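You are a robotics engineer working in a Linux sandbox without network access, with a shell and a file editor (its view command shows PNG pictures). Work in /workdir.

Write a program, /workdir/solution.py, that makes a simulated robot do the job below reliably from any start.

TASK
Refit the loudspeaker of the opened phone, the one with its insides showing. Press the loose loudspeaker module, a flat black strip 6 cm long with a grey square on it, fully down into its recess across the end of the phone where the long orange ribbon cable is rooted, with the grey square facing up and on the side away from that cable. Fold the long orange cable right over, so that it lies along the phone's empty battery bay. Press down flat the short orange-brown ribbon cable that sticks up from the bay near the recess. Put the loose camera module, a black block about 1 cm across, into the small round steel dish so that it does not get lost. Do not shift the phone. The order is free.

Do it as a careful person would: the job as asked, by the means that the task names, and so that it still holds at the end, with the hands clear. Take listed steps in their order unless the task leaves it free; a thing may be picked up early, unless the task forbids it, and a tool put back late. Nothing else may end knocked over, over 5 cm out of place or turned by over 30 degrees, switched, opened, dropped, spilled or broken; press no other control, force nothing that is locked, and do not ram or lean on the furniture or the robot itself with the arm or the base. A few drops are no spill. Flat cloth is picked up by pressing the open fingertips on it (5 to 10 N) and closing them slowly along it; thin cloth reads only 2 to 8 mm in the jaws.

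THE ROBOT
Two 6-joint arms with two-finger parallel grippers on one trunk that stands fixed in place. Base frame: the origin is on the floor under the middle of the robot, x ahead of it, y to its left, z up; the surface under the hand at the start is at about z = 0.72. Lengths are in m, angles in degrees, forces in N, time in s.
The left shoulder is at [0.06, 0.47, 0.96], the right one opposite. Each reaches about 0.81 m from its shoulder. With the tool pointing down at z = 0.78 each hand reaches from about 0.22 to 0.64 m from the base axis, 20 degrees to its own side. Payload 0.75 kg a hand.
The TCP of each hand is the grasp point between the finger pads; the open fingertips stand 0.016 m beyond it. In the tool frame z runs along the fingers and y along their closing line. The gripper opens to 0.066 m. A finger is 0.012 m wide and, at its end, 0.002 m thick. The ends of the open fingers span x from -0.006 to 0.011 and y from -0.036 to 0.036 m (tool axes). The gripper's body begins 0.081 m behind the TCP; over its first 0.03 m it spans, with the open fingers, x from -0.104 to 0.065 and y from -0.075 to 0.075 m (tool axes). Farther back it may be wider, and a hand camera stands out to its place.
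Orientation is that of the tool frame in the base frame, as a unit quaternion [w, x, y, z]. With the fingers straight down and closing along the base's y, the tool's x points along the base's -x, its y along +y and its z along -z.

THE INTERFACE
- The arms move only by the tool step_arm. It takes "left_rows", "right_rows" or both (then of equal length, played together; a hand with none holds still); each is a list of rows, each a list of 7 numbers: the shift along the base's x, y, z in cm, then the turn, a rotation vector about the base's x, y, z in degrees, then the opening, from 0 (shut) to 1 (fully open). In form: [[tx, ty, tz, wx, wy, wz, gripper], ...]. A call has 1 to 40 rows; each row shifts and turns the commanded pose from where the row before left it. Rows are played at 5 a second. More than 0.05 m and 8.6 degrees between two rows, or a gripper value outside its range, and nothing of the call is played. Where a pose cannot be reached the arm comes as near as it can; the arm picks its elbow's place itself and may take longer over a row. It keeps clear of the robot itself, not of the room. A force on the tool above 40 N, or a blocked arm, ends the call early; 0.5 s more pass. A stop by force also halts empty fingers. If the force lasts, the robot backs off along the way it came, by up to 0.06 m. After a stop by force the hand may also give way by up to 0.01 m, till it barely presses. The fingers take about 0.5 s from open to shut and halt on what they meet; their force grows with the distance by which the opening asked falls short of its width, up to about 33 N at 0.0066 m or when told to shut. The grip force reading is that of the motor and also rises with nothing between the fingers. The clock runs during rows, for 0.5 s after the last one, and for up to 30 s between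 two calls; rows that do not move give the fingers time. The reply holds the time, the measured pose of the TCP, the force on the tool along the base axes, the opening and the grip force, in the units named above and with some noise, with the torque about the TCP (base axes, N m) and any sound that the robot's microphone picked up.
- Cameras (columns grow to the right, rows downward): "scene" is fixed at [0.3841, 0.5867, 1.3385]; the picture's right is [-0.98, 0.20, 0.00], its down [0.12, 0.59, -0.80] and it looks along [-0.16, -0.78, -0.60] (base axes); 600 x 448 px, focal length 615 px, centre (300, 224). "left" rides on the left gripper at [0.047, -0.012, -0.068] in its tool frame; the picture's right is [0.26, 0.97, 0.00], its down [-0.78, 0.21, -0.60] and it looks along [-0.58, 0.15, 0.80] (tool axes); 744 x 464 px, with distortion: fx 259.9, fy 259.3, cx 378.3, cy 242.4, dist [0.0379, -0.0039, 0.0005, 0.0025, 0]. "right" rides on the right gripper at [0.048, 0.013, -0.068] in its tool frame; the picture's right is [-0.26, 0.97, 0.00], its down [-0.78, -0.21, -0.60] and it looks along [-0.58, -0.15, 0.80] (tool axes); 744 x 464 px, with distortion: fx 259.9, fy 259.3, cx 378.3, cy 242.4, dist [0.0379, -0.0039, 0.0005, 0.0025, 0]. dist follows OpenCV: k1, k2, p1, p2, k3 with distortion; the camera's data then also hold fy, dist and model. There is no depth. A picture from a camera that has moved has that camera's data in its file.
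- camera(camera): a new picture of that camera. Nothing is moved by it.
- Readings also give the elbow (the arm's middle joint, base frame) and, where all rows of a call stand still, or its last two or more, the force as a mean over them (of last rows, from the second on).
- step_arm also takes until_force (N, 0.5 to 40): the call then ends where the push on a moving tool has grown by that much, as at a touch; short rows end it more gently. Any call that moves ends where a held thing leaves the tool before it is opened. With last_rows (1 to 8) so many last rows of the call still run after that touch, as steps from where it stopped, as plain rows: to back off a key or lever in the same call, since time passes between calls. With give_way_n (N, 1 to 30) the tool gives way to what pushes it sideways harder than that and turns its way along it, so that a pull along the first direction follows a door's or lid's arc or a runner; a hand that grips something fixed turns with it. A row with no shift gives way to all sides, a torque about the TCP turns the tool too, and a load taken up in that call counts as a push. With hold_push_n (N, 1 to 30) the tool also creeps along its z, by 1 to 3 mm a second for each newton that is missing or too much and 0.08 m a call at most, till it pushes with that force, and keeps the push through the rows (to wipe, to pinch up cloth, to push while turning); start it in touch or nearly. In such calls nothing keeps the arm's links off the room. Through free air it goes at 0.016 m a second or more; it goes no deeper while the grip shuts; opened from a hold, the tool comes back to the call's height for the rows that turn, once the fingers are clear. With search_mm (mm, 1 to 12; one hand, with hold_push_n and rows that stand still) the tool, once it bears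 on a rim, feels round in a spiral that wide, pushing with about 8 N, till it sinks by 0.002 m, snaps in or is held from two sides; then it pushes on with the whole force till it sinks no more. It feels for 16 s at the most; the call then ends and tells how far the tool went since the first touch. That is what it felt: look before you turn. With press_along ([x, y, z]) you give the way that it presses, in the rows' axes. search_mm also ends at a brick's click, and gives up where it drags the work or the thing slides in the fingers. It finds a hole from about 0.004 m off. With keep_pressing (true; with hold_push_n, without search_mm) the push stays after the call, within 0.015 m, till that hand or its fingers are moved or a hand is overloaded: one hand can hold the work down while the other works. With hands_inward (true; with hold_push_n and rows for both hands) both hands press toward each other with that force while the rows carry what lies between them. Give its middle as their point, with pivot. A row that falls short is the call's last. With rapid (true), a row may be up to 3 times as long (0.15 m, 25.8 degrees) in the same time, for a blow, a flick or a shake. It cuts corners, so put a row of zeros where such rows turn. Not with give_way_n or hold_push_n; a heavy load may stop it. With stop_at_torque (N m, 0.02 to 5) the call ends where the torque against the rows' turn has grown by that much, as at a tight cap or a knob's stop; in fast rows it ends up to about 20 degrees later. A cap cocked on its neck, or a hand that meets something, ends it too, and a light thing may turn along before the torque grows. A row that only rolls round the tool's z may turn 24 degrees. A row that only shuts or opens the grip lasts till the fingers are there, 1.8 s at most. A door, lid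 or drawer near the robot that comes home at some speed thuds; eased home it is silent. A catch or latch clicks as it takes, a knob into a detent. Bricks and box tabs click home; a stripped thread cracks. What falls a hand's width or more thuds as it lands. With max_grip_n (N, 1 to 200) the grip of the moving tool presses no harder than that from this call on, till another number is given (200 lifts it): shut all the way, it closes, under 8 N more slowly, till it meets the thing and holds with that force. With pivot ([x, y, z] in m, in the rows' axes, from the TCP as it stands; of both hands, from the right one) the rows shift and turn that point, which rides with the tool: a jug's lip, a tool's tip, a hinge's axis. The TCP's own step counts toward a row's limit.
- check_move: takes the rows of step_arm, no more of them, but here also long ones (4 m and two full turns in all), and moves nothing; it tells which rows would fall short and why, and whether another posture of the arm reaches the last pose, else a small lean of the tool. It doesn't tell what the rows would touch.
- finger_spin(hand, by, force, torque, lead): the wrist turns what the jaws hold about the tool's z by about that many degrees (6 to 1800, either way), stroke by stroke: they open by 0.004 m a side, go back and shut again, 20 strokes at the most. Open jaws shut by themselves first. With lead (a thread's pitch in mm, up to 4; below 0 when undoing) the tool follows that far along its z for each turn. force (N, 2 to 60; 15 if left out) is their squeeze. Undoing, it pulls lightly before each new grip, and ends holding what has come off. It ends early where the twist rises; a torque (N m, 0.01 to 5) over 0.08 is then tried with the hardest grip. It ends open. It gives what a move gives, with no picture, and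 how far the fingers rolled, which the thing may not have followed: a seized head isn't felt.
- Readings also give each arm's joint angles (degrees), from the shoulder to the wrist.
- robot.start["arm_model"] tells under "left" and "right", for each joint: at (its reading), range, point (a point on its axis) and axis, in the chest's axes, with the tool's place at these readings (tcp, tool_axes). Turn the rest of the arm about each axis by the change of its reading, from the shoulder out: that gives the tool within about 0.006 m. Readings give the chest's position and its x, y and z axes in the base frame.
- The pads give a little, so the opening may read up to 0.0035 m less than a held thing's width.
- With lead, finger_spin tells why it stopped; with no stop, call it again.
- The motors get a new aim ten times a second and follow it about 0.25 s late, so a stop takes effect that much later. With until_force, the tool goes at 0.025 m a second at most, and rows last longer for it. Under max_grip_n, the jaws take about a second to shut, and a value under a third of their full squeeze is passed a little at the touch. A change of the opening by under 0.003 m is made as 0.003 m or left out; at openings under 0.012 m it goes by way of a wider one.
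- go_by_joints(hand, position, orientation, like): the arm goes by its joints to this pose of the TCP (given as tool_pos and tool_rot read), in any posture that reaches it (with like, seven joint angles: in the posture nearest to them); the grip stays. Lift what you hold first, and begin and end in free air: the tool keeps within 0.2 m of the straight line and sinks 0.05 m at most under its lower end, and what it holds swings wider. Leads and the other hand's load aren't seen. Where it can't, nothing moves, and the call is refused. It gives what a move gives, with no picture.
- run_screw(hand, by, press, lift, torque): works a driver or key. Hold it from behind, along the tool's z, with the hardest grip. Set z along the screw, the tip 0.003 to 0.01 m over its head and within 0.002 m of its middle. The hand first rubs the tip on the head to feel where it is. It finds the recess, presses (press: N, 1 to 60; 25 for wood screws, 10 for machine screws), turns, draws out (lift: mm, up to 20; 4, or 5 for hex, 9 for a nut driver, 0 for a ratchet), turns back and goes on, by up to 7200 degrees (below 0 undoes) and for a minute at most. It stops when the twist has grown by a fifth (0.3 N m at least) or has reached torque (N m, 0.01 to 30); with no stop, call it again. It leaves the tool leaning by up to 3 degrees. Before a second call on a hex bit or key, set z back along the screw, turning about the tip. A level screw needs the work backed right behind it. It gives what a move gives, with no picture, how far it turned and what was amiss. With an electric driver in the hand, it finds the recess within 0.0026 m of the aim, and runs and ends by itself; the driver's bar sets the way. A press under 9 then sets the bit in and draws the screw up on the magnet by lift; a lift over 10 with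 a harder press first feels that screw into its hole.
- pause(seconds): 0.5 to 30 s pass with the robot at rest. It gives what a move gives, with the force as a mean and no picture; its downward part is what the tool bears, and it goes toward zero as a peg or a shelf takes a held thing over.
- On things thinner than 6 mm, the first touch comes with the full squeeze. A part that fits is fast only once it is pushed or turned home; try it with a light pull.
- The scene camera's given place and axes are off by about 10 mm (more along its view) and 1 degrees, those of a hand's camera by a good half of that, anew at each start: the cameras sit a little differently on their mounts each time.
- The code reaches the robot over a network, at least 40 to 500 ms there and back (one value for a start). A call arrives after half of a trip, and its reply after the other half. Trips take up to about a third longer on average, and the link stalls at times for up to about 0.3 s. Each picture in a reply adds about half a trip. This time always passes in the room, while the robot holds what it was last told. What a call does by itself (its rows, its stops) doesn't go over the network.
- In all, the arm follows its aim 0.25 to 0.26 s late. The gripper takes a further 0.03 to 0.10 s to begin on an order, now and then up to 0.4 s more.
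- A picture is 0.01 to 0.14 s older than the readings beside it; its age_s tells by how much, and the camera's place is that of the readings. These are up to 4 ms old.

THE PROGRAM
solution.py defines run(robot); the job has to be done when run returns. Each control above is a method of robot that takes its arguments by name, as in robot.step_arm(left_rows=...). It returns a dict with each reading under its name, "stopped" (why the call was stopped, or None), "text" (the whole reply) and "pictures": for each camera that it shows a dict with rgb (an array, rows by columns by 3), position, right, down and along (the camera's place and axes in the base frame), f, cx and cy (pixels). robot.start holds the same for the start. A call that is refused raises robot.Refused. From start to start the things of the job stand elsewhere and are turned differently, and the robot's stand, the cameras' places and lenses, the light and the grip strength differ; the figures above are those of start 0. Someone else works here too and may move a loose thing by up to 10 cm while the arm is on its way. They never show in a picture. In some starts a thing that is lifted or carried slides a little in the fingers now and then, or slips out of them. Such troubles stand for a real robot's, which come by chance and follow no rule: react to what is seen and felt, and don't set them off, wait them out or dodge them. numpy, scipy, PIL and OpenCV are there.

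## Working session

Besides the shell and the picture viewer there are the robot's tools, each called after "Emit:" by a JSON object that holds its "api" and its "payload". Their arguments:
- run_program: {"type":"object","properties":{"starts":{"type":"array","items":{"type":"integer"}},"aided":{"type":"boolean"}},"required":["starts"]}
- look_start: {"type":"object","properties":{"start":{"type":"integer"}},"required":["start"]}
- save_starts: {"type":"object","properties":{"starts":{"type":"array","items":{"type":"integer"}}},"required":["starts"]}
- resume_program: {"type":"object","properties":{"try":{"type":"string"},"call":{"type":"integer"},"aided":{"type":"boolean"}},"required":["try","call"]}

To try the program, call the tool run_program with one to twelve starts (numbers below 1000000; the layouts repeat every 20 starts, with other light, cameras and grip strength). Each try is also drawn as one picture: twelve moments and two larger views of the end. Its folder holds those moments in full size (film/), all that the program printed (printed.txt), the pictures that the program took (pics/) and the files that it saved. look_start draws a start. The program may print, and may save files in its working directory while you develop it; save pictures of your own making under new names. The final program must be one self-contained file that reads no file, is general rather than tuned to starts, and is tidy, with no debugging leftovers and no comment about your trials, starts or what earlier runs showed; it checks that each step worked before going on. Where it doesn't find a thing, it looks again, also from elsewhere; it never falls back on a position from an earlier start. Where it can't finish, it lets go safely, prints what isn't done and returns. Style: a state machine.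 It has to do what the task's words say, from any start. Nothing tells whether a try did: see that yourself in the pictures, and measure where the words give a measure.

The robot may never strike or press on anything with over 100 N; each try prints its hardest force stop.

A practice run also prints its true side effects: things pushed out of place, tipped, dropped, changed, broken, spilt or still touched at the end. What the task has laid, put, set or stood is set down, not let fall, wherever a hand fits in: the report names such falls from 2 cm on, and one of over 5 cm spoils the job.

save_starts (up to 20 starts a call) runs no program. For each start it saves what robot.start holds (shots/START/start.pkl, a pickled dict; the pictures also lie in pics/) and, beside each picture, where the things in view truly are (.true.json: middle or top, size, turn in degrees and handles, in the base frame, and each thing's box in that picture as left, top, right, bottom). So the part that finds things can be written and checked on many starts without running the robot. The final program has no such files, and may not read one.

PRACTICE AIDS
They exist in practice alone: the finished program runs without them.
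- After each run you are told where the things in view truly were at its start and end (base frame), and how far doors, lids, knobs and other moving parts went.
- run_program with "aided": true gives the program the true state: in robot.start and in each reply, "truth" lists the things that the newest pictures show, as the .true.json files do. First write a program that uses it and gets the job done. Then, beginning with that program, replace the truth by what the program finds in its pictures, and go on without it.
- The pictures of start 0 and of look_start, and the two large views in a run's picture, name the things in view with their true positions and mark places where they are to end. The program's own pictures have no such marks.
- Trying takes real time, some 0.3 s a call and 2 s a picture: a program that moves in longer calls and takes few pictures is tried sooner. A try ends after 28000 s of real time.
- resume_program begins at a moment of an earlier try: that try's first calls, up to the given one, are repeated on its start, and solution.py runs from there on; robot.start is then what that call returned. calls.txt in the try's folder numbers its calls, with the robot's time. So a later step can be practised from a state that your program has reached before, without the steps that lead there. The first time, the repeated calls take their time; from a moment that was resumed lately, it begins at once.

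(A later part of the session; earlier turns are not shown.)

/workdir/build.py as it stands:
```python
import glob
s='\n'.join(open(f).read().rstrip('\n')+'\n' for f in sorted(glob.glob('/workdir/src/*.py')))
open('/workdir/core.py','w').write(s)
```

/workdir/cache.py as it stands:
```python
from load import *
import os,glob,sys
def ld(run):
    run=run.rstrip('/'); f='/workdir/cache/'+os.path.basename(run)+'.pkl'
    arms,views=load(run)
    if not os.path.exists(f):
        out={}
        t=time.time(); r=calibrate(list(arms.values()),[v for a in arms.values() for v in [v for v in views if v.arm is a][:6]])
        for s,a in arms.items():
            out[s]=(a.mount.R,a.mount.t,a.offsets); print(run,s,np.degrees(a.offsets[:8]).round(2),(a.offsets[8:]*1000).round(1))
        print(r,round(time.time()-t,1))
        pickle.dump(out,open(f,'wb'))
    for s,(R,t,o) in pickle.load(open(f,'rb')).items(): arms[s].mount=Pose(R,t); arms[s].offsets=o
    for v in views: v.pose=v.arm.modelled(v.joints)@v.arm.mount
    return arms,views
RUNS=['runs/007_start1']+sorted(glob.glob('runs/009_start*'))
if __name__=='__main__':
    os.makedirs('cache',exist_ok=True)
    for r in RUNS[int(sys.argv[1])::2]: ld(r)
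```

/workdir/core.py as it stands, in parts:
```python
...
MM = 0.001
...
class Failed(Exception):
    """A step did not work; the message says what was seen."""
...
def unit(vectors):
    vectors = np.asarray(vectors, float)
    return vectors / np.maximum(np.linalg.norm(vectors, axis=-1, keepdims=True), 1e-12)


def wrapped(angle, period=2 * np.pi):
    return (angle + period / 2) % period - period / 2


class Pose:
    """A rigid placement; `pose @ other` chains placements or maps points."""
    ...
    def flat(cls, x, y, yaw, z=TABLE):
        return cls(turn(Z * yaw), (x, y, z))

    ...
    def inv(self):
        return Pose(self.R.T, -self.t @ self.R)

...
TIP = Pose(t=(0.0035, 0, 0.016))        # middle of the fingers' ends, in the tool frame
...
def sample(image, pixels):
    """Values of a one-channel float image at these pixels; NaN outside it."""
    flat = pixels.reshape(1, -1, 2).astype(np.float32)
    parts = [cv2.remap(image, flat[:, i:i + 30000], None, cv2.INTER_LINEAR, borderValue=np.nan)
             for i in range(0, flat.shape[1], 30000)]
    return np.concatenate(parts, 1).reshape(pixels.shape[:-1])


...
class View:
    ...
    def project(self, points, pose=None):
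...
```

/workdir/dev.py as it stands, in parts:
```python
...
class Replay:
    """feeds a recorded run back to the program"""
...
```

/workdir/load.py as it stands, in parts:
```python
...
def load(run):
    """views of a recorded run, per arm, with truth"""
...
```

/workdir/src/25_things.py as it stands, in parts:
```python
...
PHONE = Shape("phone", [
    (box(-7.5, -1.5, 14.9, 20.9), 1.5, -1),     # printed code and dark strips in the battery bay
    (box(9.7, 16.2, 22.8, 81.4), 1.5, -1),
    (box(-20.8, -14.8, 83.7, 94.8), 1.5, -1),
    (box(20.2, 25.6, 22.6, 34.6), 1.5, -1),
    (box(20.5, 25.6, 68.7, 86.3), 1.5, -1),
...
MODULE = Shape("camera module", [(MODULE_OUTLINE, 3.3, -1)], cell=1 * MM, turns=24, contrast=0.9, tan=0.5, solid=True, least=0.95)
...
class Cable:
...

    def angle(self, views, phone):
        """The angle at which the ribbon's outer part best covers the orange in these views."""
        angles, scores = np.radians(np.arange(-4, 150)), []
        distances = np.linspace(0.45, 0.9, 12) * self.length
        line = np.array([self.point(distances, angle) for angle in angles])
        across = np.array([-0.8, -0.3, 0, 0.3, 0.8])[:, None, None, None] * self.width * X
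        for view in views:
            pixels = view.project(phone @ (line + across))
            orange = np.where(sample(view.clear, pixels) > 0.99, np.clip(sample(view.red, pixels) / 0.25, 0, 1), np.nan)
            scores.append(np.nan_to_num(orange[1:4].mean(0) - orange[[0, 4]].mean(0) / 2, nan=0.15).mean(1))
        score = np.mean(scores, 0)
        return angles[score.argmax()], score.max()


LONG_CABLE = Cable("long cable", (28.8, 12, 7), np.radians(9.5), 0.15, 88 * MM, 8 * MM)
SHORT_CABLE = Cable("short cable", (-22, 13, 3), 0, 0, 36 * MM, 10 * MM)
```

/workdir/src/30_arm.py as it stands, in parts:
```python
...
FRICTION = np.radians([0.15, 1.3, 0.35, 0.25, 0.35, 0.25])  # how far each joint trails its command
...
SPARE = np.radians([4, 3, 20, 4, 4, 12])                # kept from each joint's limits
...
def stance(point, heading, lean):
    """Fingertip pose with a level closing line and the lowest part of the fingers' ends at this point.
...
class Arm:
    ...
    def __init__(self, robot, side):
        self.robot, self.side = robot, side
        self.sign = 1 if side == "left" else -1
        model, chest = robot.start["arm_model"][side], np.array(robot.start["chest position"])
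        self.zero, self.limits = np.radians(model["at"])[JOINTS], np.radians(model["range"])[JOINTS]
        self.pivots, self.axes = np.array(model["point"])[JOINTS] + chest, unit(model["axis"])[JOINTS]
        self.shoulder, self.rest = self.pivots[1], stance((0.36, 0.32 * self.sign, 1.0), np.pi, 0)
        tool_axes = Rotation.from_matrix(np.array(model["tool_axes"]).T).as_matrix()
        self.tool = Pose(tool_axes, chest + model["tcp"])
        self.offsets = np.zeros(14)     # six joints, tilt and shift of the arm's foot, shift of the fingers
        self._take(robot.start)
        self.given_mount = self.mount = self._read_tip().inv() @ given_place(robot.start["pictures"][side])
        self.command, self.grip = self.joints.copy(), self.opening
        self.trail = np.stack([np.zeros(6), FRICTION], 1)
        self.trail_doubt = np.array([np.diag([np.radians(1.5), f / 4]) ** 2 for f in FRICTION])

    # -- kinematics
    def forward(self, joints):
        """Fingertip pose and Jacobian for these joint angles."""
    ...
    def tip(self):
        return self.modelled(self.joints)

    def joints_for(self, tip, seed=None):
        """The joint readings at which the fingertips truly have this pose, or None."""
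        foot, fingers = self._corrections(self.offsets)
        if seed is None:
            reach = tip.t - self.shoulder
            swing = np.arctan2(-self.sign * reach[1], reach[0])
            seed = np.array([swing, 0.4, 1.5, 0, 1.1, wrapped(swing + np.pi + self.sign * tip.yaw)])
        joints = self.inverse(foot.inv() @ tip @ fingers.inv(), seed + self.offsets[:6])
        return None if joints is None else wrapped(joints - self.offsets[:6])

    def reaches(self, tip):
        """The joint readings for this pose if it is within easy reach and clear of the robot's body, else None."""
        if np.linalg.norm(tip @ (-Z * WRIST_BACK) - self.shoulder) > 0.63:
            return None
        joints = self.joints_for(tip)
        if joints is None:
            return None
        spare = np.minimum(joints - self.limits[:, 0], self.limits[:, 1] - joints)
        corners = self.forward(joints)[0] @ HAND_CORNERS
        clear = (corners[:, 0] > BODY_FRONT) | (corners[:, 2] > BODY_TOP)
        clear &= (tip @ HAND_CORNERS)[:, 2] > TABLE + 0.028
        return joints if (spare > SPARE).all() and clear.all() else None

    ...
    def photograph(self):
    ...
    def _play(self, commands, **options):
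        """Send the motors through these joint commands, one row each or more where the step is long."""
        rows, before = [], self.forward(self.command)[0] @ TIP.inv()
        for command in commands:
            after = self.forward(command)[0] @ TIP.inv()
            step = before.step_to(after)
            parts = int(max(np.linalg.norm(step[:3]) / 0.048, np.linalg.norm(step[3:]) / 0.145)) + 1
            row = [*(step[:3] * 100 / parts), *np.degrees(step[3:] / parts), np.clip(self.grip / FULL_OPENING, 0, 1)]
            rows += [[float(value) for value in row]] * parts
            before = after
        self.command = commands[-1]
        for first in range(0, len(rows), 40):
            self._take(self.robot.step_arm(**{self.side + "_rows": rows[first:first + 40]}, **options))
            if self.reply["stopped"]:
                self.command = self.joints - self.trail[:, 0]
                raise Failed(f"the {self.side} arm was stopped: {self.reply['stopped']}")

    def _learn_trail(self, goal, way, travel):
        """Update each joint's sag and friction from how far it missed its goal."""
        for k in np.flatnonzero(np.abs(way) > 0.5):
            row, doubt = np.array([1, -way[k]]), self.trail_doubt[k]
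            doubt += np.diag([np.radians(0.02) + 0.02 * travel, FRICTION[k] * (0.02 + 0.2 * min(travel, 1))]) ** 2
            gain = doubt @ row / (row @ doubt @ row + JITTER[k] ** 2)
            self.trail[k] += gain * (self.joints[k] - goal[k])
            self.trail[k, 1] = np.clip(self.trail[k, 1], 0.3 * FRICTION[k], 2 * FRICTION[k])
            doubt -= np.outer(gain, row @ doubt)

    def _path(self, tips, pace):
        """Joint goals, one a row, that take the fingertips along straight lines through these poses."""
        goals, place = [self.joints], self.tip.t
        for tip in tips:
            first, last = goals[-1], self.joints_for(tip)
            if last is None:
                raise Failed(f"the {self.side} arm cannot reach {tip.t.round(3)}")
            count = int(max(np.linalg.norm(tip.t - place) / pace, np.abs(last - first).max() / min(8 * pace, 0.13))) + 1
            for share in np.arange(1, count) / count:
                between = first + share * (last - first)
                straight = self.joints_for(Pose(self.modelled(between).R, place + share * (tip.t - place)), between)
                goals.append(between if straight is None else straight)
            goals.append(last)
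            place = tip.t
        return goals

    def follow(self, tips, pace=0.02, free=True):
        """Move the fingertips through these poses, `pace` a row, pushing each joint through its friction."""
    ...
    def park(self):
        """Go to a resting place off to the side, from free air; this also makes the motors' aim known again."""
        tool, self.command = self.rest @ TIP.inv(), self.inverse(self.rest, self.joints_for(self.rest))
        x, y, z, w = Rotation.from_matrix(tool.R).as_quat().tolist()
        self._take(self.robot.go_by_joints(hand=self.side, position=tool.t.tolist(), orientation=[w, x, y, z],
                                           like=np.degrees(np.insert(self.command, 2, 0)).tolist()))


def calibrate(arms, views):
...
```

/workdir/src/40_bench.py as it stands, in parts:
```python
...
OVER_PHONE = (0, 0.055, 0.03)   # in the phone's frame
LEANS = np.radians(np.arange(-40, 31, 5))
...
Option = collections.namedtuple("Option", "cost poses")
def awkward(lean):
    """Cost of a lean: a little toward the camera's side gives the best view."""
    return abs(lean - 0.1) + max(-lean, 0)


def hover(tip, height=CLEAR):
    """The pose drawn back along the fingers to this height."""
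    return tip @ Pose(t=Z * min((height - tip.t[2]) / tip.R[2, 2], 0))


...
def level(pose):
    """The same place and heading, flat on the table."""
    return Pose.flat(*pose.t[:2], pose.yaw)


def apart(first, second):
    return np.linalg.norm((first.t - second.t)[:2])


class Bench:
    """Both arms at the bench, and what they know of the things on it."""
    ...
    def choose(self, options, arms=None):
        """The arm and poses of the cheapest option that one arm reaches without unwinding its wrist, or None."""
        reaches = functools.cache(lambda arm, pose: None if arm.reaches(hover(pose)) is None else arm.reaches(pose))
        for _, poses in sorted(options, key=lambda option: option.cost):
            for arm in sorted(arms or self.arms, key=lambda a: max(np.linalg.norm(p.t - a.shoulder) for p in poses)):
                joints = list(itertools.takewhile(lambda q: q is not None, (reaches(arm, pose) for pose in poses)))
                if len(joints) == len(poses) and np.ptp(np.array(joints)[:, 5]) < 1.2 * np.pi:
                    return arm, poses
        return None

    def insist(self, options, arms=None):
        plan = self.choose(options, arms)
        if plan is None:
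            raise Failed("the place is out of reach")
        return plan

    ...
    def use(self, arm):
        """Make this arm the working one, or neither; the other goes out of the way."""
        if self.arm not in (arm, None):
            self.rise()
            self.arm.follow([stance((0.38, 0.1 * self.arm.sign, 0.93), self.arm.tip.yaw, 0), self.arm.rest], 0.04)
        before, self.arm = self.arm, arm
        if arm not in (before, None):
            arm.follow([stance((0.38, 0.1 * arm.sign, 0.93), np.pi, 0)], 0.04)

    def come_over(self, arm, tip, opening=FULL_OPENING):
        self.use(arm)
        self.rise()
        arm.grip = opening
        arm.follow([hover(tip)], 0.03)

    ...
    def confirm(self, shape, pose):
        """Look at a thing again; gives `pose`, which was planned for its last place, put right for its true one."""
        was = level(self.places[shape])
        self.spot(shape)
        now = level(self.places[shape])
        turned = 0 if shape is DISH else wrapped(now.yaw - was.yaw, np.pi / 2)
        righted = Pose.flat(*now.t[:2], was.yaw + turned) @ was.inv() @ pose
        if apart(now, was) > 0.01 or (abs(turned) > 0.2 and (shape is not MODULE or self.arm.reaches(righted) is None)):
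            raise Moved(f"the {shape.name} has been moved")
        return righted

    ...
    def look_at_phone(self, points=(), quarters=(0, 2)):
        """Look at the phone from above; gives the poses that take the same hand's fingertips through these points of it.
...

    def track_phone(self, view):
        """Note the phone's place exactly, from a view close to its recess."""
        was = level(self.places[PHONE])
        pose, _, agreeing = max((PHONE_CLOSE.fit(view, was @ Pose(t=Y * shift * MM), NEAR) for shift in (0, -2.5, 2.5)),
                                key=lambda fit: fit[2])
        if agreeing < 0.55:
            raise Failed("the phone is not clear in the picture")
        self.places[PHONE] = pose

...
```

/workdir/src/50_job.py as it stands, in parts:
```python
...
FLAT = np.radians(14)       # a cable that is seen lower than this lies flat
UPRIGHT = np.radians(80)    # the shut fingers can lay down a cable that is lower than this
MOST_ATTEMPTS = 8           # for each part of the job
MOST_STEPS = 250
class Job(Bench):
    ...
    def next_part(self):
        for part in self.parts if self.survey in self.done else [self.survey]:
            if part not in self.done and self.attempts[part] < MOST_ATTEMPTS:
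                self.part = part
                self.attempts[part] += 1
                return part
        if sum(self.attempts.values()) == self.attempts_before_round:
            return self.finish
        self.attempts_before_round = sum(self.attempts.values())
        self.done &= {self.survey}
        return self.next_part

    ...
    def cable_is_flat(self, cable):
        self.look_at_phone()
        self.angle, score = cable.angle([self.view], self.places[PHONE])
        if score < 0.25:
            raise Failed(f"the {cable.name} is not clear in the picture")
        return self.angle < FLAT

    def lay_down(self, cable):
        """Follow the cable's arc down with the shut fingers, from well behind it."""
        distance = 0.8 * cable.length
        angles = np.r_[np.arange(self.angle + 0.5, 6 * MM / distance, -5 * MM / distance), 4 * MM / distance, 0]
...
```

View /workdir/v/m.png

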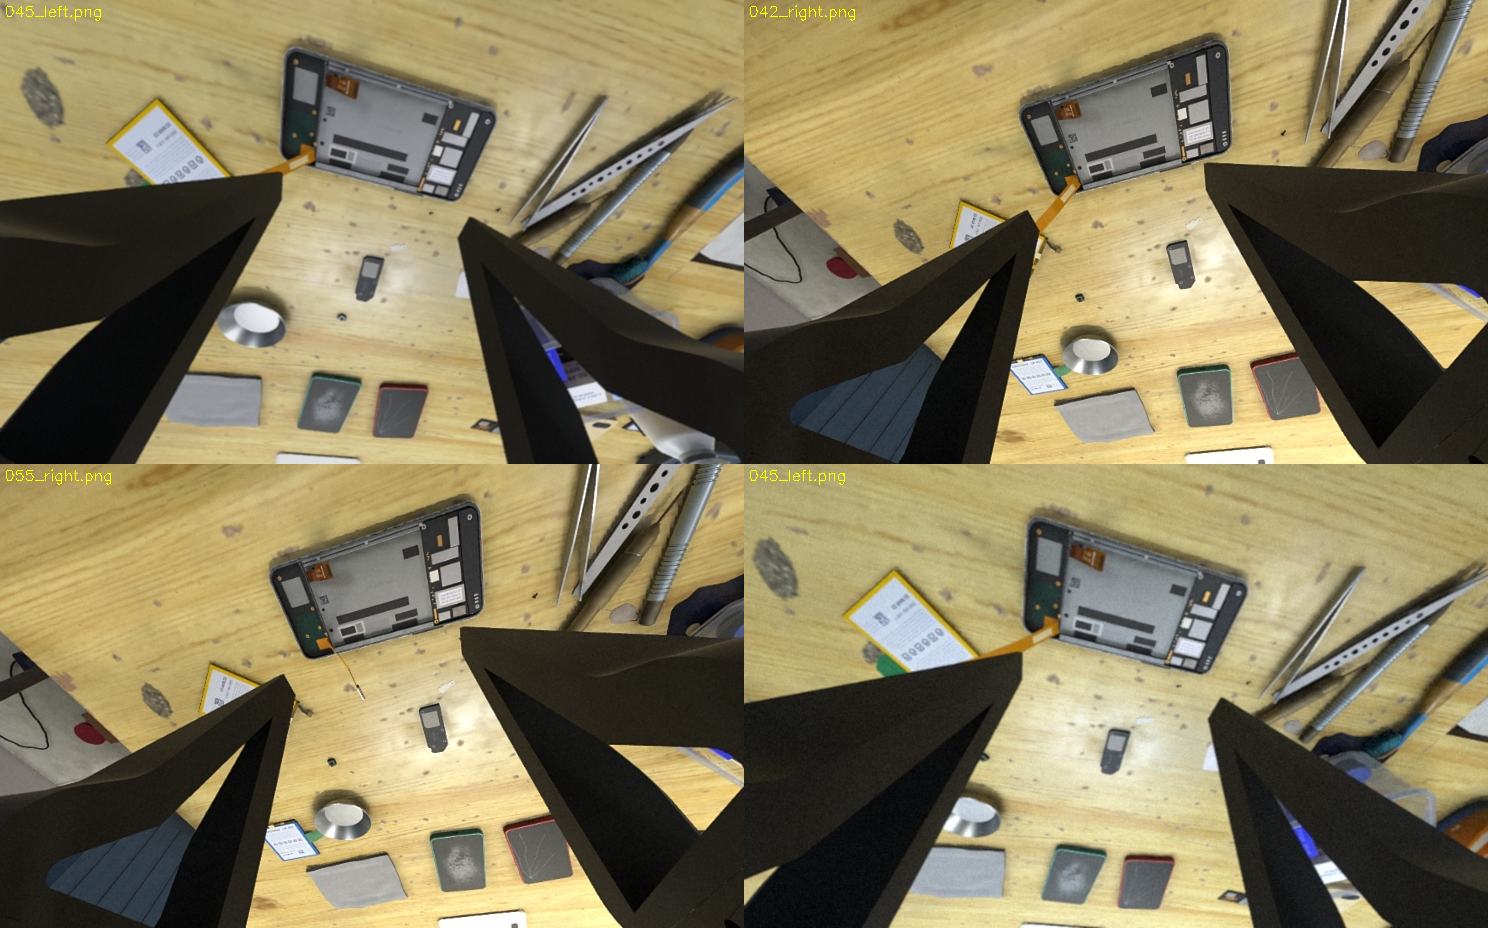

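```bash
cd /workdir && sed -n 72,135p runs/020_start25/log.txt | cut -c1-200
```

```text
[96] == pick_module t=228
[96]   plan ('right', [(58, 30), (60, 30)])
[100]   locate camera module 1 (array([494. ,  30.8, 720. ]), np.float64(-131.0))
[100]   spot camera module [494.   30.8 720. ] -130.7
   [call 101 step_arm] None ['right hand out of reach, approached as far as the arm can: row 8 (row 8: joint 6 at its end (1 is at the shoulder); short by 0.007 m and 2.0 degrees)']
   [call 102 step_arm] None ['right hand out of reach, approached as far as the arm can: row 1 (row 1: joint 6 at its end (1 is at the shoulder); short by 0.008 m and 2.0 degrees)']
   [call 104 step_arm] None ['right hand out of reach, approached as far as the arm can: row 1 (row 1: joint 6 at its end (1 is at the shoulder); short by 0.024 m and 2.0 degrees)']
   [call 107 step_arm] None ['right hand out of reach, approached as far as the arm can: row 1 (row 1: joint 6 at its end (1 is at the shoulder); short by 0.017 m and 2.0 degrees)']
   [call 110 step_arm] None ['right hand out of reach, approached as far as the arm can: row 1 (row 1: joint 6 at its end (1 is at the shoulder); short by 0.021 m and 3.0 degrees)']
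   [call 113 step_arm] None ['right hand out of reach, approached as far as the arm can: row 1 (row 1: joint 6 at its end (1 is at the shoulder); short by 0.011 m and 2.0 degrees)']
   [call 115 step_arm] None ['right hand out of reach, approached as far as the arm can: row 1 (row 1: joint 6 at its end (1 is at the shoulder); short by 0.01 m and 2.0 degrees)']
   [call 117 step_arm] None ['right hand out of reach, approached as far as the arm can: row 1 (row 1: joint 6 at its end (1 is at the shoulder); short by 0.011 m and 2.0 degrees)']
   [call 119 step_arm] None ['right hand out of reach, approached as far as the arm can: row 1 (row 1: joint 6 at its end (1 is at the shoulder); short by 0.011 m and 2.0 degrees)']
   [call 121 step_arm] None ['right hand out of reach, approached as far as the arm can: row 1 (row 1: joint 6 at its end (1 is at the shoulder); short by 0.01 m and 2.0 degrees)']
   [call 123 step_arm] None ['right hand out of reach, approached as far as the arm can: row 1 (row 1: joint 6 at its end (1 is at the shoulder); short by 0.011 m and 3.0 degrees)']
   [call 125 step_arm] None ['right hand out of reach, approached as far as the arm can: row 1 (row 1: joint 6 at its end (1 is at the shoulder); short by 0.013 m and 3.0 degrees)']
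pick_module: the right hand does not settle at [0.486 0.022 0.75 ]
[125] == recover t=281
   [call 128 step_arm] None ['right hand out of reach, approached as far as the arm can: row 2 (row 2: joint 6 at its end (1 is at the shoulder); short by 0.024 m and 6.0 degrees)']
[129] == check_module t=233
[129] == pick_module t=233
[129]   plan ('right', [(-131, -25), (-120, -25)])
   [call 130 step_arm] None ['right hand out of reach, approached as far as the arm can: row 7 (row 7: joint 5 at its end (1 is at the shoulder); short by 0.007 m and 2.0 degrees)']
[132]   locate camera module 1 (array([493.5,  30.1, 720. ]), np.float64(-136.0))
[132]   spot camera module [493.5  30.1 720. ] -136.1
   [call 134 truth] seat=(0.286, -0.03, 0.722, -95.0, None) root=68.7 short=3.6 mid=-25.0 plug=-17.6
   [call 135 step_arm] None ["right hand out of reach, approached as far as the arm can: row 10 (row 10: the arm can't take that pose from this posture; short by 0.012 m and 5.0 degrees)"]
   [call 135 truth] seat=(0.301, -0.032, 0.722, -90.0, None)
   [call 136 step_arm] None ["right hand out of reach, approached as far as the arm can: row 1 (row 1: the arm can't take that pose from this posture; short by 0.02 m and 6.0 degrees)"]
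   [call 137 step_arm] None ['right hand out of reach, approached as far as the arm can: row 7 (row 7: joint 4 at its end (1 is at the shoulder); short by 0.007 m and 4.0 degrees)']
   [call 137 truth] seat=(0.29, -0.018, 0.722, -93.0, None) root=62.3 short=2.8 plug=-25.0
   [call 138 step_arm] None ['right hand out of reach, approached as far as the arm can: row 1 (row 1: joint 4 at its end (1 is at the shoulder); short by 0.01 m and 8.0 degrees)']
   [call 138 truth] root=61.9 short=2.7
   [call 139 step_arm] None ['right hand out of reach, approached as far as the arm can: row 1 (row 1: joint 4 at its end (1 is at the shoulder); short by 0.003 m and 5.0 degrees)']
   [call 139 truth] root=62.0
   [call 140 step_arm] None ['right hand out of reach, approached as far as the arm can: row 1 (row 1: joint 4 at its end (1 is at the shoulder); short by 0.006 m and 6.0 degrees)']
   [call 141 step_arm] stopped in row 9 (right hand): the force on the tool passed its limit at 40 N (the readings are from after the stop); the commanded pose is now the measured one ['stops so far: 
pick_module: the right arm was stopped: stopped in row 9 (right hand): the force on the tool passed its limit at 40 N (the readings are from after the stop); the commanded pose is now the measured one
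[141] == recover t=322
   [call 142 step_arm] None ['stops so far: 1, the hardest at 40 N']
   [call 143 step_arm] None ["right hand out of reach, approached as far as the arm can: row 17 (row 17: the arm can't take that pose from this posture; short by 0.013 m and 2.0 degrees)", 'stops so f
   [call 144 step_arm] None ['right hand out of reach, approached as far as the arm can: row 10 (row 10: the arm is stretched; short by 0.014 m and 4.0 degrees)', 'stops so far: 1, the hardest at 40 N
   [call 145 step_arm] None ['right hand out of reach, approached as far as the arm can: row 1 (row 1: the arm is stretched; short by 0.004 m and 2.0 degrees)', 'stops so far: 1, the hardest at 40 N']
   [call 146 go_by_joints] None ['stops so far: 1, the hardest at 40 N']
[146] == check_module t=233
[146] == pick_module t=233
[146]   plan ('right', [(-136, -25), (-150, -25)])
   [call 147 step_arm] None ['stops so far: 1, the hardest at 40 N']
   [call 148 step_arm] None ['right hand out of reach, approached as far as the arm can: row 22 (row 22: joint 6 at its end (1 is at the shoulder); short by 0.019 m and 5.0 degrees)', 'stops so far: 1
   [call 149 step_arm] None ['stops so far: 1, the hardest at 40 N']
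[150]   locate camera module 1 None
pick_module: the camera module is not where it was
[150] == check_module t=350
[150]   plan ('right', [(0, 10)])
   [call 151 step_arm] None ['right hand out of reach, approached as far as the arm can: row 1 (row 1: the arm is stretched; short by 0.015 m and 2.0 degrees)', 'stops so far: 1, the hardest at 40 N']
   [call 152 step_arm] None ['right hand out of reach, approached as far as the arm can: row 1 (row 1: the arm is stretched; short by 0.006 m and 2.0 degrees)', 'stops so far: 1, the hardest at 40 N']
[153]   locate dish 1 None
check_module: the dish is not where it was
[153] == check_module t=354
   [call 154 step_arm] None ['right hand out of reach, approached as far as the arm can: row 7 (row 7: the arm is stretched; short by 0.007 m and 6.0 degrees)', 'stops so far: 1, the hardest at 40 N']
   [call 155 step_arm] None ['stops so far: 1, the hardest at 40 N']
   [call 157 step_arm] None ['right hand out of reach, approached as far as the arm can: row 16 (row 16: joint 4 at its end (1 is at the shoulder); short by 0.027 m and 6.0 degrees)', 'stops so far: 1
   [call 159 step_arm] None ['right hand out of reach, approached as far as the arm can: row 2 (row 2: joint 3, 4 at its end (1 is at the shoulder); short by 0.031 m and 7.0 degrees)', 'stops so far: 
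[160]   locate dish 3 None
```

```bash
cd /workdir && grep -n -A75 "== check_speaker" runs/020_start36/log.txt | head -90 | cut -c1-200
```

```text
100:[123] == check_speaker t=289
101-[123] == pick_speaker t=289
102-[123]   plan ('right', [(90, 5), (88, 5)])
103-[127]   spot loudspeaker [431.7   0.7 719.9] -0.1
104-[129]   spot loudspeaker [431.9   0.8 719.5] -0.1
105-[136]   touch [ 0.9 -0.  -0.7] [5.8 5.9 8.5]
106-   [call 138 truth] spk=(0.439, 0.0, 0.722, -90.0, 0)
107-   [call 139 truth] spk=(0.438, -0.001, 0.743, -90.0, 1)
108-[139]   picked 58.2
109-[139] == insert_speaker t=324
110-[140]   fit loudspeaker [-0.1 -0.6 -1.7] [-0.3  0.6 -0.2] 0.87 1.0
111-[140]   fit grey square [-0.  0.  0.] [ 0.2 -0.   0. ] 1.0 1.0
112-   [call 141 truth] spk=(0.294, -0.076, 0.754, -91.0, 1) seat=(0.21, -0.073, 0.722, -121.0, None) root=104.0 mid=-25.0 plug=-17.3
113-   [call 142 truth] spk=(0.292, -0.08, 0.747, -92.0, 0) seat=(0.209, -0.073, 0.722, -121.0, None) root=98.8 plug=-17.4
114-insert_speaker: the phone is not clear in the picture
115-[143] == recover t=332
116-   [call 145 truth] spk=(0.435, -0.002, 0.74, -90.0, 1) root=102.4 mid=-19.4
117-   [call 146 truth] spk=(0.437, 0.001, 0.727, -90.0, 0)
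118-   [call 147 truth] spk=(0.436, 0.001, 0.724, -90.0, 1)
119-   [call 148 truth] spk=(0.436, 0.001, 0.722, -90.0, 0)
120-   [call 149 truth] plug=-25.0
121-[149]   released
122:[151] == check_speaker t=41
123-[151]   plan ('right', [(178, 5)])
124-[154]   locate phone 1 (array([205. , -72.4, 718.9]), np.float64(-31.0))
125-[154]   spot phone [205.  -72.4 718.9] -31.3
126-check_speaker: the phone has been moved
127:[154] == check_speaker t=361
128-[154]   plan ('right', [(149, 25)])
129-[156]   spot phone [204.9 -72.3 719.1] -31.3
130-[156]   covered False
131-[156] == pick_speaker t=365
132-[163]   locate loudspeaker 3 (array([431.1,   1.1, 719.9]), np.float64(-0.0))
133-[163]   plan None
134-[169]   locate loudspeaker 3 (array([430.8,   1.7, 720. ]), np.float64(-0.0))
135-[169]   plan ('left', [(0, 5), (-31, 5)])
136-[174]   spot loudspeaker [431.3   1.2 719.7] -0.2
137-[177]   spot loudspeaker [431.4   1.7 719. ] -0.2
138-[186]   touch [ 0.5 -0.6 -0.2] [-15.9  21.9  10.7]
139-   [call 188 truth] spk=(0.436, 0.0, 0.722, -90.0, 0)
140-   [call 189 truth] spk=(0.435, 0.001, 0.741, -90.0, 0)
141-[189]   picked 20.2
142-   [call 190 truth] spk=(0.323, -0.061, 0.746, -121.0, 0)
143-   [call 191 truth] spk=(0.324, -0.06, 0.732, -121.0, 0)
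144-   [call 192 truth] spk=(0.323, -0.061, 0.724, -121.0, 0)
145-   [call 193 truth] spk=(0.324, -0.062, 0.722, -121.0, 0)
146-[194]   released
147:[194] == check_speaker t=464
148-[194]   plan ('right', [(149, 25)])
149-[198]   spot phone [205.  -72.  719.1] -31.3
150-[198]   covered False
151-[198] == pick_speaker t=478
152-[205]   locate loudspeaker 3 (array([318.5, -61.9, 719.9]), np.float64(-31.0))
153-[205]   plan None
154-[211]   locate loudspeaker 3 (array([318.7, -61.9, 719.8]), np.float64(-31.0))
155-[211]   plan ('right', [(-31, 5), (-31, 5)])
156-[213]   spot loudspeaker [318.6 -62.4 719.9] -31.3
157-[216]   spot loudspeaker [318.8 -62.2 719.5] -31.3
158-[224]   touch [ 1.  -0.2 -0.6] [ -6.2 -12.7   9.4]
159-   [call 226 truth] spk=(0.325, -0.061, 0.722, -121.0, 0)
160-   [call 227 truth] spk=(0.323, -0.063, 0.742, -122.0, 0)
161-[227]   picked 20.0
162-   [call 228 truth] spk=(0.325, -0.078, 0.746, -122.0, 0)
163-   [call 229 truth] spk=(0.325, -0.08, 0.729, -121.0, 0)
164-   [call 230 truth] spk=(0.325, -0.078, 0.725, -121.0, 0)
165-   [call 231 truth] spk=(0.325, -0.078, 0.722, -122.0, 0)
166-[232]   released
167:[232] == check_speaker t=551
168-[232]   plan ('right', [(149, 25)])
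169-[234]   spot phone [204.9 -72.3 719.1] -31.3
170-[234]   covered False
171-[234] == pick_speaker t=557
172-[241]   locate loudspeaker 3 (array([320. , -77.1, 719.8]), np.float64(-32.0))
173-[241]   plan None
174-[247]   locate loudspeaker 3 (array([320. , -77.5, 719.8]), np.float64(-32.0))
175-[247]   plan ('right', [(-32, 5), (-31, 5)])
176-[249]   spot loudspeaker [320.1 -77.6 720. ] -31.8
177-[253]   spot loudspeaker [320.3 -77.6 719.7] -31.9
178-[264]   touch [-0.8 -0.2 -0.4] [ -7.8 -12.9   8.9]
179-   [call 266 truth] spk=(0.326, -0.076, 0.722, -122.0, 0)
180-   [call 267 truth] spk=(0.325, -0.077, 0.744, -122.0, 0)
181-[267]   picked 20.2
182-   [call 268 truth] spk=(0.326, -0.077, 0.747, -121.0, 1)
183-   [call 269 truth] spk=(0.326, -0.079, 0.731, -121.0, 0)
184-   [call 270 truth] spk=(0.327, -0.078, 0.724, -121.0, 0)
185-   [call 271 truth] spk=(0.327, -0.078, 0.722, -121.0, 0)
186-[272]   released
187:[272] == check_speaker t=636
188-[272]   plan ('right', [(149, 25)])
189-[274]   spot phone [205.1 -72.2 719.1] -31.3
```

```bash
cd /workdir && python3 - <<'E'
import pickle,numpy as np
np.set_printoptions(suppress=True,linewidth=200)
d=pickle.load(open('runs/020_start25/rec.pkl','rb'))
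print(d['start']['arm_model']['right']['range'])
for n in list(range(96,104))+list(range(123,142)):
    name,kw,r=d['log'][n]
    if name=='camera': print(n+1,name); continue
    print(n+1,name,len(kw.get('right_rows',[])),r['right_joint angles'],r['right_tool_pos'],kw.get('like') and np.round(kw['like']))
print(d['log'][128][2]['text'])
print(d['log'][100][2]['text'])
E
```

```text
[[-175.0, 175.0], [-104.0, 70.0], [0.0, 0.0], [2.0, 178.0], [-175.0, 175.0], [-105.0, 126.0], [-175.0, 175.0]]
97 step_arm 0 [25.6, -4.1, 0.0, 102.0, 0.3, 81.7, 26.9] [0.3633, -0.3233, 1.0223] None
98 step_arm 9 [48.1, 29.2, 0.0, 70.2, 1.4, 81.5, 49.4] [0.3841, -0.101, 0.944] None
99 step_arm 25 [45.5, 36.4, 0.0, 81.0, 11.9, 34.1, 160.6] [0.4565, -0.0339, 0.8551] None
100 camera
101 step_arm 11 [47.8, 53.7, 0.0, 65.6, 4.7, 31.2, 175.2] [0.482, 0.0077, 0.7691] None
102 step_arm 4 [47.8, 54.8, 0.0, 64.7, 5.2, 31.1, 175.3] [0.4819, 0.0094, 0.7626] None
103 step_arm 4 [47.8, 55.8, 0.0, 64.1, 4.9, 31.2, 175.6] [0.4821, 0.0089, 0.7551] None
104 step_arm 4 [47.8, 55.8, 0.0, 64.1, 4.8, 31.2, 175.6] [0.4822, 0.0091, 0.7553] None
124 step_arm 4 [47.8, 54.3, 0.0, 66.7, 4.6, 27.3, 175.6] [0.485, 0.009, 0.762] None
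125 step_arm 4 [47.7, 54.2, 0.0, 66.8, 4.6, 27.3, 175.6] [0.485, 0.0088, 0.7626] None
126 step_arm 3 [47.7, 54.2, 0.0, 66.9, 4.6, 27.3, 175.6] [0.485, 0.0086, 0.7629] None
127 step_arm 14 [45.2, 32.3, 0.0, 84.7, 10.5, 30.9, 167.4] [0.4592, -0.0421, 0.8783] None
128 step_arm 31 [45.0, 28.9, 0.0, 84.3, 3.0, 36.2, 175.5] [0.4621, -0.0596, 0.9042] None
129 go_by_joints 0 [26.3, -1.3, 0.0, 102.2, 0.1, 80.9, 26.6] [0.3659, -0.3183, 1.0051] [ 26.  -3.   0. 102.   0.  81.  26.]
130 step_arm 18 [22.9, -10.4, 0.0, 97.4, -20.7, 125.4, -25.3] [0.2633, -0.4466, 1.1234] None
131 step_arm 22 [59.1, 35.1, 0.0, 85.2, 8.9, 40.5, -36.5] [0.3233, 0.0096, 0.8324] None
132 camera
133 step_arm 15 [48.7, 45.4, 0.0, 87.6, -54.6, 6.8, 61.0] [0.4772, -0.0242, 0.7779] None
134 step_arm 16 [49.3, 51.9, 0.0, 75.1, 46.3, 57.7, -54.2] [0.3114, 0.01, 0.7606] None
135 step_arm 16 [50.0, 36.5, 0.0, 100.1, 120.6, 3.8, -101.7] [0.4208, -0.0228, 0.8073] None
136 step_arm 38 [50.0, 36.5, 0.0, 100.1, 120.8, 3.8, -101.1] [0.4204, -0.0228, 0.8074] None
137 step_arm 39 [49.9, 42.4, 0.0, 104.6, 175.3, 18.0, -144.7] [0.4199, -0.0349, 0.7638] None
138 step_arm 40 [49.9, 42.4, 0.0, 104.6, 175.3, 17.7, -144.6] [0.4191, -0.0352, 0.763] None
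139 step_arm 15 [49.9, 42.4, 0.0, 104.6, 175.3, 17.7, -143.9] [0.4193, -0.0351, 0.763] None
140 step_arm 40 [49.8, 42.4, 0.0, 104.6, 174.7, 16.5, -140.9] [0.4181, -0.0376, 0.7598] None
141 step_arm 15 [42.8, 47.7, 0.0, 111.9, 163.9, 50.0, -99.6] [0.4342, -0.0659, 0.7675] None
142 step_arm 3 [42.8, 47.7, 0.0, 111.8, 163.9, 49.8, -99.6] [0.4342, -0.0658, 0.7673] None
time_s: 291.2
left_tool_pos: [0.3634, 0.3212, 1.0235]
left_tool_rot: [0.032, 0.0, 0.999, 0.009]
left_ft_force: [0.1, 0.5, -0.3]
left_ft_torque: [0.0, -0.03, -0.01]
left_gripper_width: 0.0659
left_grip_force: 0.0
left_joint angles: [27.7, -5.4, 0.0, 103.3, -2.7, 79.3, 28.2]
left_elbow: [0.0879, 0.455, 1.2642]
right_tool_pos: [0.3659, -0.3183, 1.0051]
right_tool_rot: [-0.014, 0.003, 1.0, -0.005]
right_ft_force: [13.6, 8.5, 2.1]
right_ft_torque: [0.07, -0.33, 0.0]
right_gripper_width: 0.0187
right_grip_force: 0.1
right_joint angles: [26.3, -1.3, 0.0, 102.2, 0.1, 80.9, 26.6]
right_elbow: [0.1069, -0.4471, 1.2611]
chest position: [-0.0, 0.0001, 0.9601]
chest axes: [[1.0, 0.0, 0.0], [0.0, 1.0, 0.0], [0.0, 0.0, 1.0]]
time_s: 245.1
left_tool_pos: [0.3639, 0.3208, 1.0226]
left_tool_rot: [0.031, 0.0, 0.999, 0.01]
left_ft_force: [3.0, -1.4, -1.0]
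left_ft_torque: [0.02, -0.09, 0.01]
left_gripper_width: 0.0659
left_grip_force: 0.1
left_joint angles: [27.8, -5.2, 0.0, 103.3, -2.8, 79.3, 28.2]
left_elbow: [0.0889, 0.4549, 1.2641]
right_tool_pos: [0.482, 0.0077, 0.7691]
right_tool_rot: [-0.121, 0.879, 0.402, 0.226]
right_ft_force: [-13.7, -16.4, 5.7]
right_ft_torque: [-0.25, 0.22, 0.08]
right_gripper_width: 0.0187
right_grip_force: 0.0
right_joint angles: [47.8, 53.7, 0.0, 65.6, 4.7, 31.2, 175.2]
right_elbow: [0.2459, -0.2648, 1.0889]
right hand out of reach, approached as far as the arm can: row 8 (row 8: joint 6 at its end (1 is at the shoulder); short by 0.007 m and 2.0 degrees)
right joints allow a turn about the tool's z of: [0.0, -350.0]
chest position: [-0.0, 0.0001, 0.9601]
chest axes: [[1.0, 0.0, 0.0], [0.0, 1.0, 0.0], [0.0, 0.0, 1.0]]
```

```bash
cd /workdir && grep -c "out of reach" runs/020*/log.txt runs/01[1-9]*/printed.txt runs/009*/printed.txt; grep "out of reach" runs/020_start{29,33,36}/log.txt | cut -c1-230 | head; grep -v "truth\|spot\|plan" runs/020_start29/log.txt | cut -c1-200
```

```text
runs/020_start25/log.txt:68
runs/020_start29/log.txt:0
runs/020_start33/log.txt:0
runs/020_start36/log.txt:0
runs/011_start1/printed.txt:0
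runs/012_start1/printed.txt:0
runs/013_start1/printed.txt:0
runs/014_start7/printed.txt:0
runs/015_start7/printed.txt:0
runs/016_start7/printed.txt:0
runs/017_start7/printed.txt:0
runs/018_start1/printed.txt:0
runs/019_start1/printed.txt:0
runs/009_start0/printed.txt:0
runs/009_start10/printed.txt:0
runs/009_start11/printed.txt:0
runs/009_start12/printed.txt:0
runs/009_start17/printed.txt:0
runs/009_start19/printed.txt:0
runs/009_start2/printed.txt:0
runs/009_start3/printed.txt:0
runs/009_start4/printed.txt:0
runs/009_start8/printed.txt:0
[0] == survey t=0
[30]   locate phone 12 (array([344.6,  70.6, 719.3]), np.float64(-2.0))
[30]   locate loudspeaker 12 (array([489.3, 148. , 719.8]), np.float64(-0.0))
[30]   locate camera module 12 (array([506. ,  84.5, 720. ]), np.float64(141.0))
[30]   locate dish 12 (array([547.6,  24.4, 720.1]), np.float64(10.0))
[30] == check_long_cable t=66
[35]   angle long cable 130.0 0.96
[35] == raise_long_cable t=107
[46] == check_long_cable t=133
[48]   angle long cable 71.0 0.47
[48] == lay_long_cable t=135
[60]   touch [-1.2 -0.2 -2.1] [-7.4  9.6  8.3]
[62] == check_long_cable t=166
[64]   angle long cable -4.0 1.0
[64] == check_short_cable t=168
[66]   angle short cable 51.0 0.98
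[66] == lay_short_cable t=170
[74]   touch [-0.2 -0.4  1.8] [ 4.2 -3.4  9.7]
[76] == check_short_cable t=191
[78]   angle short cable 13.0 0.79
[78] == check_module t=193
[78] == pick_module t=193
[80]   locate camera module 1 (array([505.6,  84.2, 720. ]), np.float64(139.0))
[82]   locate camera module 1 (array([503.7,  85.4, 720.2]), np.float64(144.0))
[89]   touch [ 0.1  0.4 -1.1] [-6.9  5.8  8.6]
[92]   picked 7.0
[92] == drop_module t=219
[94]   locate dish 1 (array([545.5,  24.7, 719. ]), np.float64(1.0))
[100]   released
[100] == check_module t=237
[104]   locate camera module 1 (array([550.9,  21.7, 721.6]), np.float64(150.0))
[104] == check_speaker t=250
[104] == pick_speaker t=250
[112]   touch [-0.5  0.2 -0.9] [-10.8   8.6   6. ]
[115]   picked 58.1
[115] == insert_speaker t=275
[116]   fit loudspeaker [ 0.   0.9 -1.4] [-0.5 -0.5  0.2] 0.88 1.0
[116]   fit grey square [-0.  -0.  -0.2] [ 0.4 -0.  -0. ] 1.0 1.0
[120]   phone [344.7  71.7 718.7] -1.8
[120]   fit grey square [-0.  0. -0.] [ 0.1 -0.  -0. ] 1.0 1.0
[141]   phone [345.1  71.7 718.4] -1.7
[141]   fit grey square [-0.  0.  0.] [ 0.1 -0.  -0. ] 1.0 1.0
[152]   phone [344.9  71.8 718.6] -1.7
[152]   fit grey square [-0.  0.  0.] [ 0.1 -0.  -0. ] 1.0 1.0
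[161]   phone [344.8  71.9 718.3] -1.8
[161]   fit grey square [-0.  0.  0.] [ 0.1 -0.  -0. ] 1.0 1.0
[173]   phone [344.8  71.9 718.5] -1.7
[173]   fit grey square [-0.  0.  0.] [ 0.2 -0.   0. ] 1.0 1.0
[175]   released
[175] == check_speaker t=355
[177]   fit grey square [0.1 0.4 0. ] [-0.   0.   0.2] 1.0 1.0
[177]   covered True
[177] == inspect_speaker t=360
[181]   phone [344.9  71.9 718.8] -1.7
[181]   fit grey square [ 0.  -0.1 -0.3] [ 0.1 -1.   0.7] 1.0 1.0
[181]   LIE [ 0.  -0.1 -0.3] [ 0.1 -1.   0.7]
[181] == press_speaker t=368
[189]   touch [ 0.4  1.4 -1.4] [-0.5  1.5  8.5]
[191]   press [346.5  70.2 724.2] [ 0.2  0.9 31.2]
[193] == check_speaker t=396
[195]   fit grey square [ 0.1  0.5 -0. ] [ 0.  -0.   0.4] 1.0 1.0
[195]   covered True
[195] == inspect_speaker t=398
[199]   phone [344.8  71.8 718.9] -1.7
[199]   fit grey square [-0.  -0.2 -0.3] [ 0.  -0.6  0.6] 1.0 1.0
[199]   LIE [-0.  -0.2 -0.3] [ 0.  -0.6  0.6]
[199] == check_long_cable t=406
[202]   angle long cable -4.0 1.0
[202] == check_short_cable t=415
[204]   angle short cable 12.0 0.83
[204] == check_module t=417
[209]   locate camera module 1 (array([551. ,  21.6, 721.6]), np.float64(150.0))
[209] == check_speaker t=432
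[213]   fit grey square [ 0.1  0.6 -0. ] [-0.   0.   0.6] 1.0 1.0
[213]   covered True
[213] == inspect_speaker t=446
[217]   phone [344.8  71.7 718.8] -1.8
[217]   fit grey square [ 0.  -0.2 -0.4] [-0.1 -0.9  0.5] 1.0 1.0
[217]   LIE [ 0.  -0.2 -0.4] [-0.1 -0.9  0.5]
[217] == finish t=455
All done.
```

```bash
cd /workdir && python3 - <<'E'
def sub(p,a,b):
    s=open(p).read(); assert a in s,(p,a); open(p,'w').write(s.replace(a,b))
p='src/30_arm.py'
sub(p,'''        self.trail = np.stack([np.zeros(6), FRICTION], 1)
        self.trail_doubt = np.array([np.diag([np.radians(1.5), f / 4]) ** 2 for f in FRICTION])
''','''        self._forget_trail()

    def _forget_trail(self):
        """Each joint comes to rest off its command by a sag and by its friction; both are learnt on the way."""
        self.trail = np.stack([np.zeros(6), FRICTION], 1)
        self.trail_doubt = np.array([np.diag([np.radians(1.5), f / 4]) ** 2 for f in FRICTION])
''')
sub(p,"        return None if joints is None else wrapped(joints - self.offsets[:6])\n","        return None if joints is None else seed + wrapped(joints - self.offsets[:6] - seed)\n")
sub(p,'''    def reaches(self, tip):
''','''    def reaches(self, tip, least_spare=SPARE):
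''')
sub(p,"(spare > SPARE).all()","(spare > least_spare).all()")
sub(p,'''        rows, before = [], self.forward(self.command)[0] @ TIP.inv()
''','''        commands = np.clip(commands, *(self.limits + (0.01, -0.01)).T)
        rows, before = [], self.forward(self.command)[0] @ TIP.inv()
''')
sub(p,'''            if self.reply["stopped"]:
                self.command = self.joints - self.trail[:, 0]
                raise Failed(f"the {self.side} arm was stopped: {self.reply['stopped']}")
''','''            if self.reply["stopped"] or "out of reach" in self.reply["text"]:
                self.command = self.joints.copy()
                self._forget_trail()
                raise Failed(f"the {self.side} arm did not get there: {self.reply['stopped'] or 'out of reach'}")
''')
sub(p,'''            self.trail[k] += gain * (self.joints[k] - goal[k])
            self.trail[k, 1] = np.clip(self.trail[k, 1], 0.3 * FRICTION[k], 2 * FRICTION[k])
''','''            self.trail[k] = np.clip(self.trail[k] + gain * (self.joints[k] - goal[k]),
                                    (-0.07, 0.3 * FRICTION[k]), (0.07, 2 * FRICTION[k]))
''')
sub(p,'''            count = int(max(np.linalg.norm(tip.t - place) / pace''','''            roll = first[5] + wrapped(last[5] - first[5])
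            last[5] = roll if abs(roll) < np.radians(190) else wrapped(roll)
            last = np.clip(last, *self.limits.T)
            count = int(max(np.linalg.norm(tip.t - place) / pace''')
sub(p,'''                                           like=np.degrees(np.insert(self.command, 2, 0)).tolist()))
''','''                                           like=np.degrees(np.insert(self.command, 2, 0)).tolist()))
        self._forget_trail()
''')
p='src/40_bench.py'
sub(p,"self.arm.follow([stance((0.38, 0.1 * self.arm.sign, 0.93), self.arm.tip.yaw, 0), self.arm.rest], 0.04)","self.arm.follow([self.arm.ready, self.arm.rest], 0.04)")
sub(p,"arm.follow([stance((0.38, 0.1 * arm.sign, 0.93), np.pi, 0)], 0.04)","arm.follow([arm.ready], 0.04)")
sub('src/30_arm.py',"        self.shoulder, self.rest = self.pivots[1], stance((0.36, 0.32 * self.sign, 1.0), np.pi, 0)\n","        self.shoulder = self.pivots[1]\n        self.rest, self.ready = stance((0.36, 0.32 * self.sign, 1.0), np.pi, 0), stance((0.38, 0.1 * self.sign, 0.93), np.pi, 0)\n")
sub(p,"if apart(now, was) > 0.01 or (abs(turned) > 0.2 and (shape is not MODULE or self.arm.reaches(righted) is None)):","if apart(now, was) > 0.01 or (abs(turned) > 0.2 and shape is not MODULE) or self.arm.reaches(righted, SPARE / 4) is None:")
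sub(p,'''            for arm in sorted(arms or self.arms, key=lambda a: max(np.linalg.norm(p.t - a.shoulder) for p in poses)):
''','''            stretch = {arm: max(np.linalg.norm(pose.t - arm.shoulder) for pose in poses) - 0.05 * (arm is self.arm)
                       for arm in arms or self.arms}
            for arm in sorted(stretch, key=stretch.get):
''')
sub(p,'''    def track_phone(self, view):''','''    def look_from(self, point):
        """A view with the fingers pointing at this point of the phone's frame."""
        phone = level(self.places[PHONE])
        arm, (pose,) = self.insist(Option(awkward(lean), [stance(phone @ point, phone.yaw + half * np.pi, lean)])
                                   for half in (0, 1) for lean in LEANS)
        self.come_over(arm, pose)
        return arm.photograph()

    def track_phone(self, view):''')
p='src/25_things.py'
s=open(p).read(); a=s.index('    def angle(self, views, phone):'); b=s.index('LONG_CABLE = ')
s=s[:a]+'''    def angle(self, views, phone):
        """The angle at which the ribbon's outer part best covers the orange in these views, and how well it does.

        A view counts only where it shows the ribbon's face.
        """
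        angles, distances = np.radians(np.arange(-4, 160)), np.linspace(0.45, 0.9, 12) * self.length
        line = np.array([self.point(distances, angle) for angle in angles])
        across = np.array([-0.8, -0.3, 0, 0.3, 0.8])[:, None, None, None] * self.width * self.hinge.R[:, 0]
        score, weight = 0, 0.3
        for view in views:
            pixels = view.project(phone @ (line + across))
            sideways = unit(np.gradient(pixels[2], axis=1))[..., ::-1] * (1, -1)
            face = np.clip(np.abs(((pixels[3] - pixels[1]) * sideways).sum(-1)) / 3 - 0.3, 0, 1)
            face *= (sample(view.clear, pixels) > 0.99).all(0)
            orange = np.clip(np.nan_to_num(sample(view.red, pixels)) / 0.25, 0, 1)
            score += (face * (orange[1:4].mean(0) - orange[[0, 4]].mean(0) / 2)).mean(1)
            weight += face.mean(1)
        return angles[(score / weight).argmax()], (score / weight).max()


'''+s[b:]
open(p,'w').write(s)
p='src/50_job.py'
sub(p,'''        self.look_at_phone()
        self.angle, score = cable.angle([self.view], self.places[PHONE])
        if score < 0.25:
            raise Failed(f"the {cable.name} is not clear in the picture")
        return self.angle < FLAT
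''','''        self.look_at_phone()
        views = [self.view]
        for point in CABLE_LOOKOUTS:
            views.append(self.look_from(point))
            self.angle, score = cable.angle(views, self.places[PHONE])
            if score > 0.35:
                return self.angle < FLAT
        raise Failed(f"the {cable.name} is not clear in the pictures")
''')
sub(p,"MOST_ATTEMPTS = ","CABLE_LOOKOUTS = np.array([(30, -25, 30), (30, 115, 30), (60, 30, 30)]) * MM    # in the phone's frame\nMOST_ATTEMPTS = ")
sub(p,'''        for part in self.parts if self.survey in self.done else [self.survey]:
            if part not in self.done and self.attempts[part] < MOST_ATTEMPTS:
                self.part = part
                self.attempts[part] += 1
                return part
''','''        for part in self.parts:
            if part in self.done:
                continue
            if self.attempts[part] < MOST_ATTEMPTS:
                self.part = part
                self.attempts[part] += 1
                return part
            if part in (self.survey, self.check_long_cable):    # nothing else is safe while that cable stands in the way
                return self.finish
''')
E
python3 build.py && cat > t30.py <<'E'
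from cache import *
arms,views=ld('runs/020_start29')
B=Bench(Replay('runs/020_start29')); B.arms=list(arms.values())
import copy
for sx in (.292,.342,.392):
  for sy in (-.128,-.028,.072):
    ph=Pose.flat(sx,sy,-0.03); row=[]
    for pt in [OVER_PHONE,*CABLE_LOOKOUTS]:
        pl=B.choose(Option(awkward(l),[stance(ph@pt,ph.yaw+h*np.pi,l)]) for h in (0,1) for l in LEANS)
        if not pl: row.append('none'); continue
        arm,(p,)=pl; v=[v for v in views if v.arm is arm][0]; v.pose=hover(p)@arm.mount
        f=[]
        for a in np.radians([0,72,100,130]):
            line=LONG_CABLE.point(np.linspace(.45,.9,12)*.088,a)
            px=v.project(ph@(line+np.array([-0.8,-0.3,0,0.3,0.8])[:,None,None]*.008*X))
            sw=unit(np.gradient(px[2],axis=0))[...,::-1]*(1,-1)
            face=np.clip(np.abs(((px[3]-px[1])*sw).sum(-1))/3-.3,0,1)*(sample(v.clear,px)>.99).all(0)
            f.append(int(round(9*face.mean())))
        row.append(f'{arm.side[0]}{round(np.degrees(p.yaw)):4d}/{round(np.degrees(np.arcsin(p.R[2,0]))):3d} '+''.join(map(str,f)))
    print(sx,sy,' | '.join(row))
E
python3 t30.py
```

```text
runs/020_start29 left [ 0.41  0.43 -0.51 -1.08  0.27  0.51  0.02 -0.53] [ 0.9 -1.5 -4.5  1.3 -0.8 -0. ]
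runs/020_start29 right [ 0.63  0.36 -0.36 -2.45 -0.04  0.44 -0.2  -0.32] [-0.9  1.5 -0.1 -0.5  0.2  0.2]
None 14.2
0.292 -0.128 r 178/  5 9193 | r  -2/  5 9999 | r  -2/  5 9994 | r  -2/  5 9999
0.292 -0.028 l 178/  5 9820 | r  -2/  5 9999 | l  -2/  5 9999 | l  -2/  5 8999
0.292 0.072 l 178/  5 9820 | l  -2/  5 9979 | l  -2/  5 9999 | l  -2/  5 8999
0.342 -0.128 r  -2/  5 9940 | r  -2/  5 9999 | r  -2/  5 9994 | r  -2/  5 9999
0.342 -0.028 l  -2/  5 9999 | r  -2/  5 9999 | l  -2/  5 9999 | l  -2/  5 8999
0.342 0.072 l  -2/  5 9999 | l  -2/  5 9979 | l  -2/  5 9999 | l  -2/  5 8999
0.392 -0.128 r  -2/  5 9940 | r  -2/  5 9999 | r  -2/  5 9994 | r  -2/  5 9999
0.392 -0.028 l  -2/  5 9999 | r  -2/  5 9999 | l  -2/  5 9999 | l  -2/ 10 8999
0.392 0.072 l  -2/  5 9999 | l  -2/  5 9979 | l  -2/  5 9999 | l  -2/  5 8999
```

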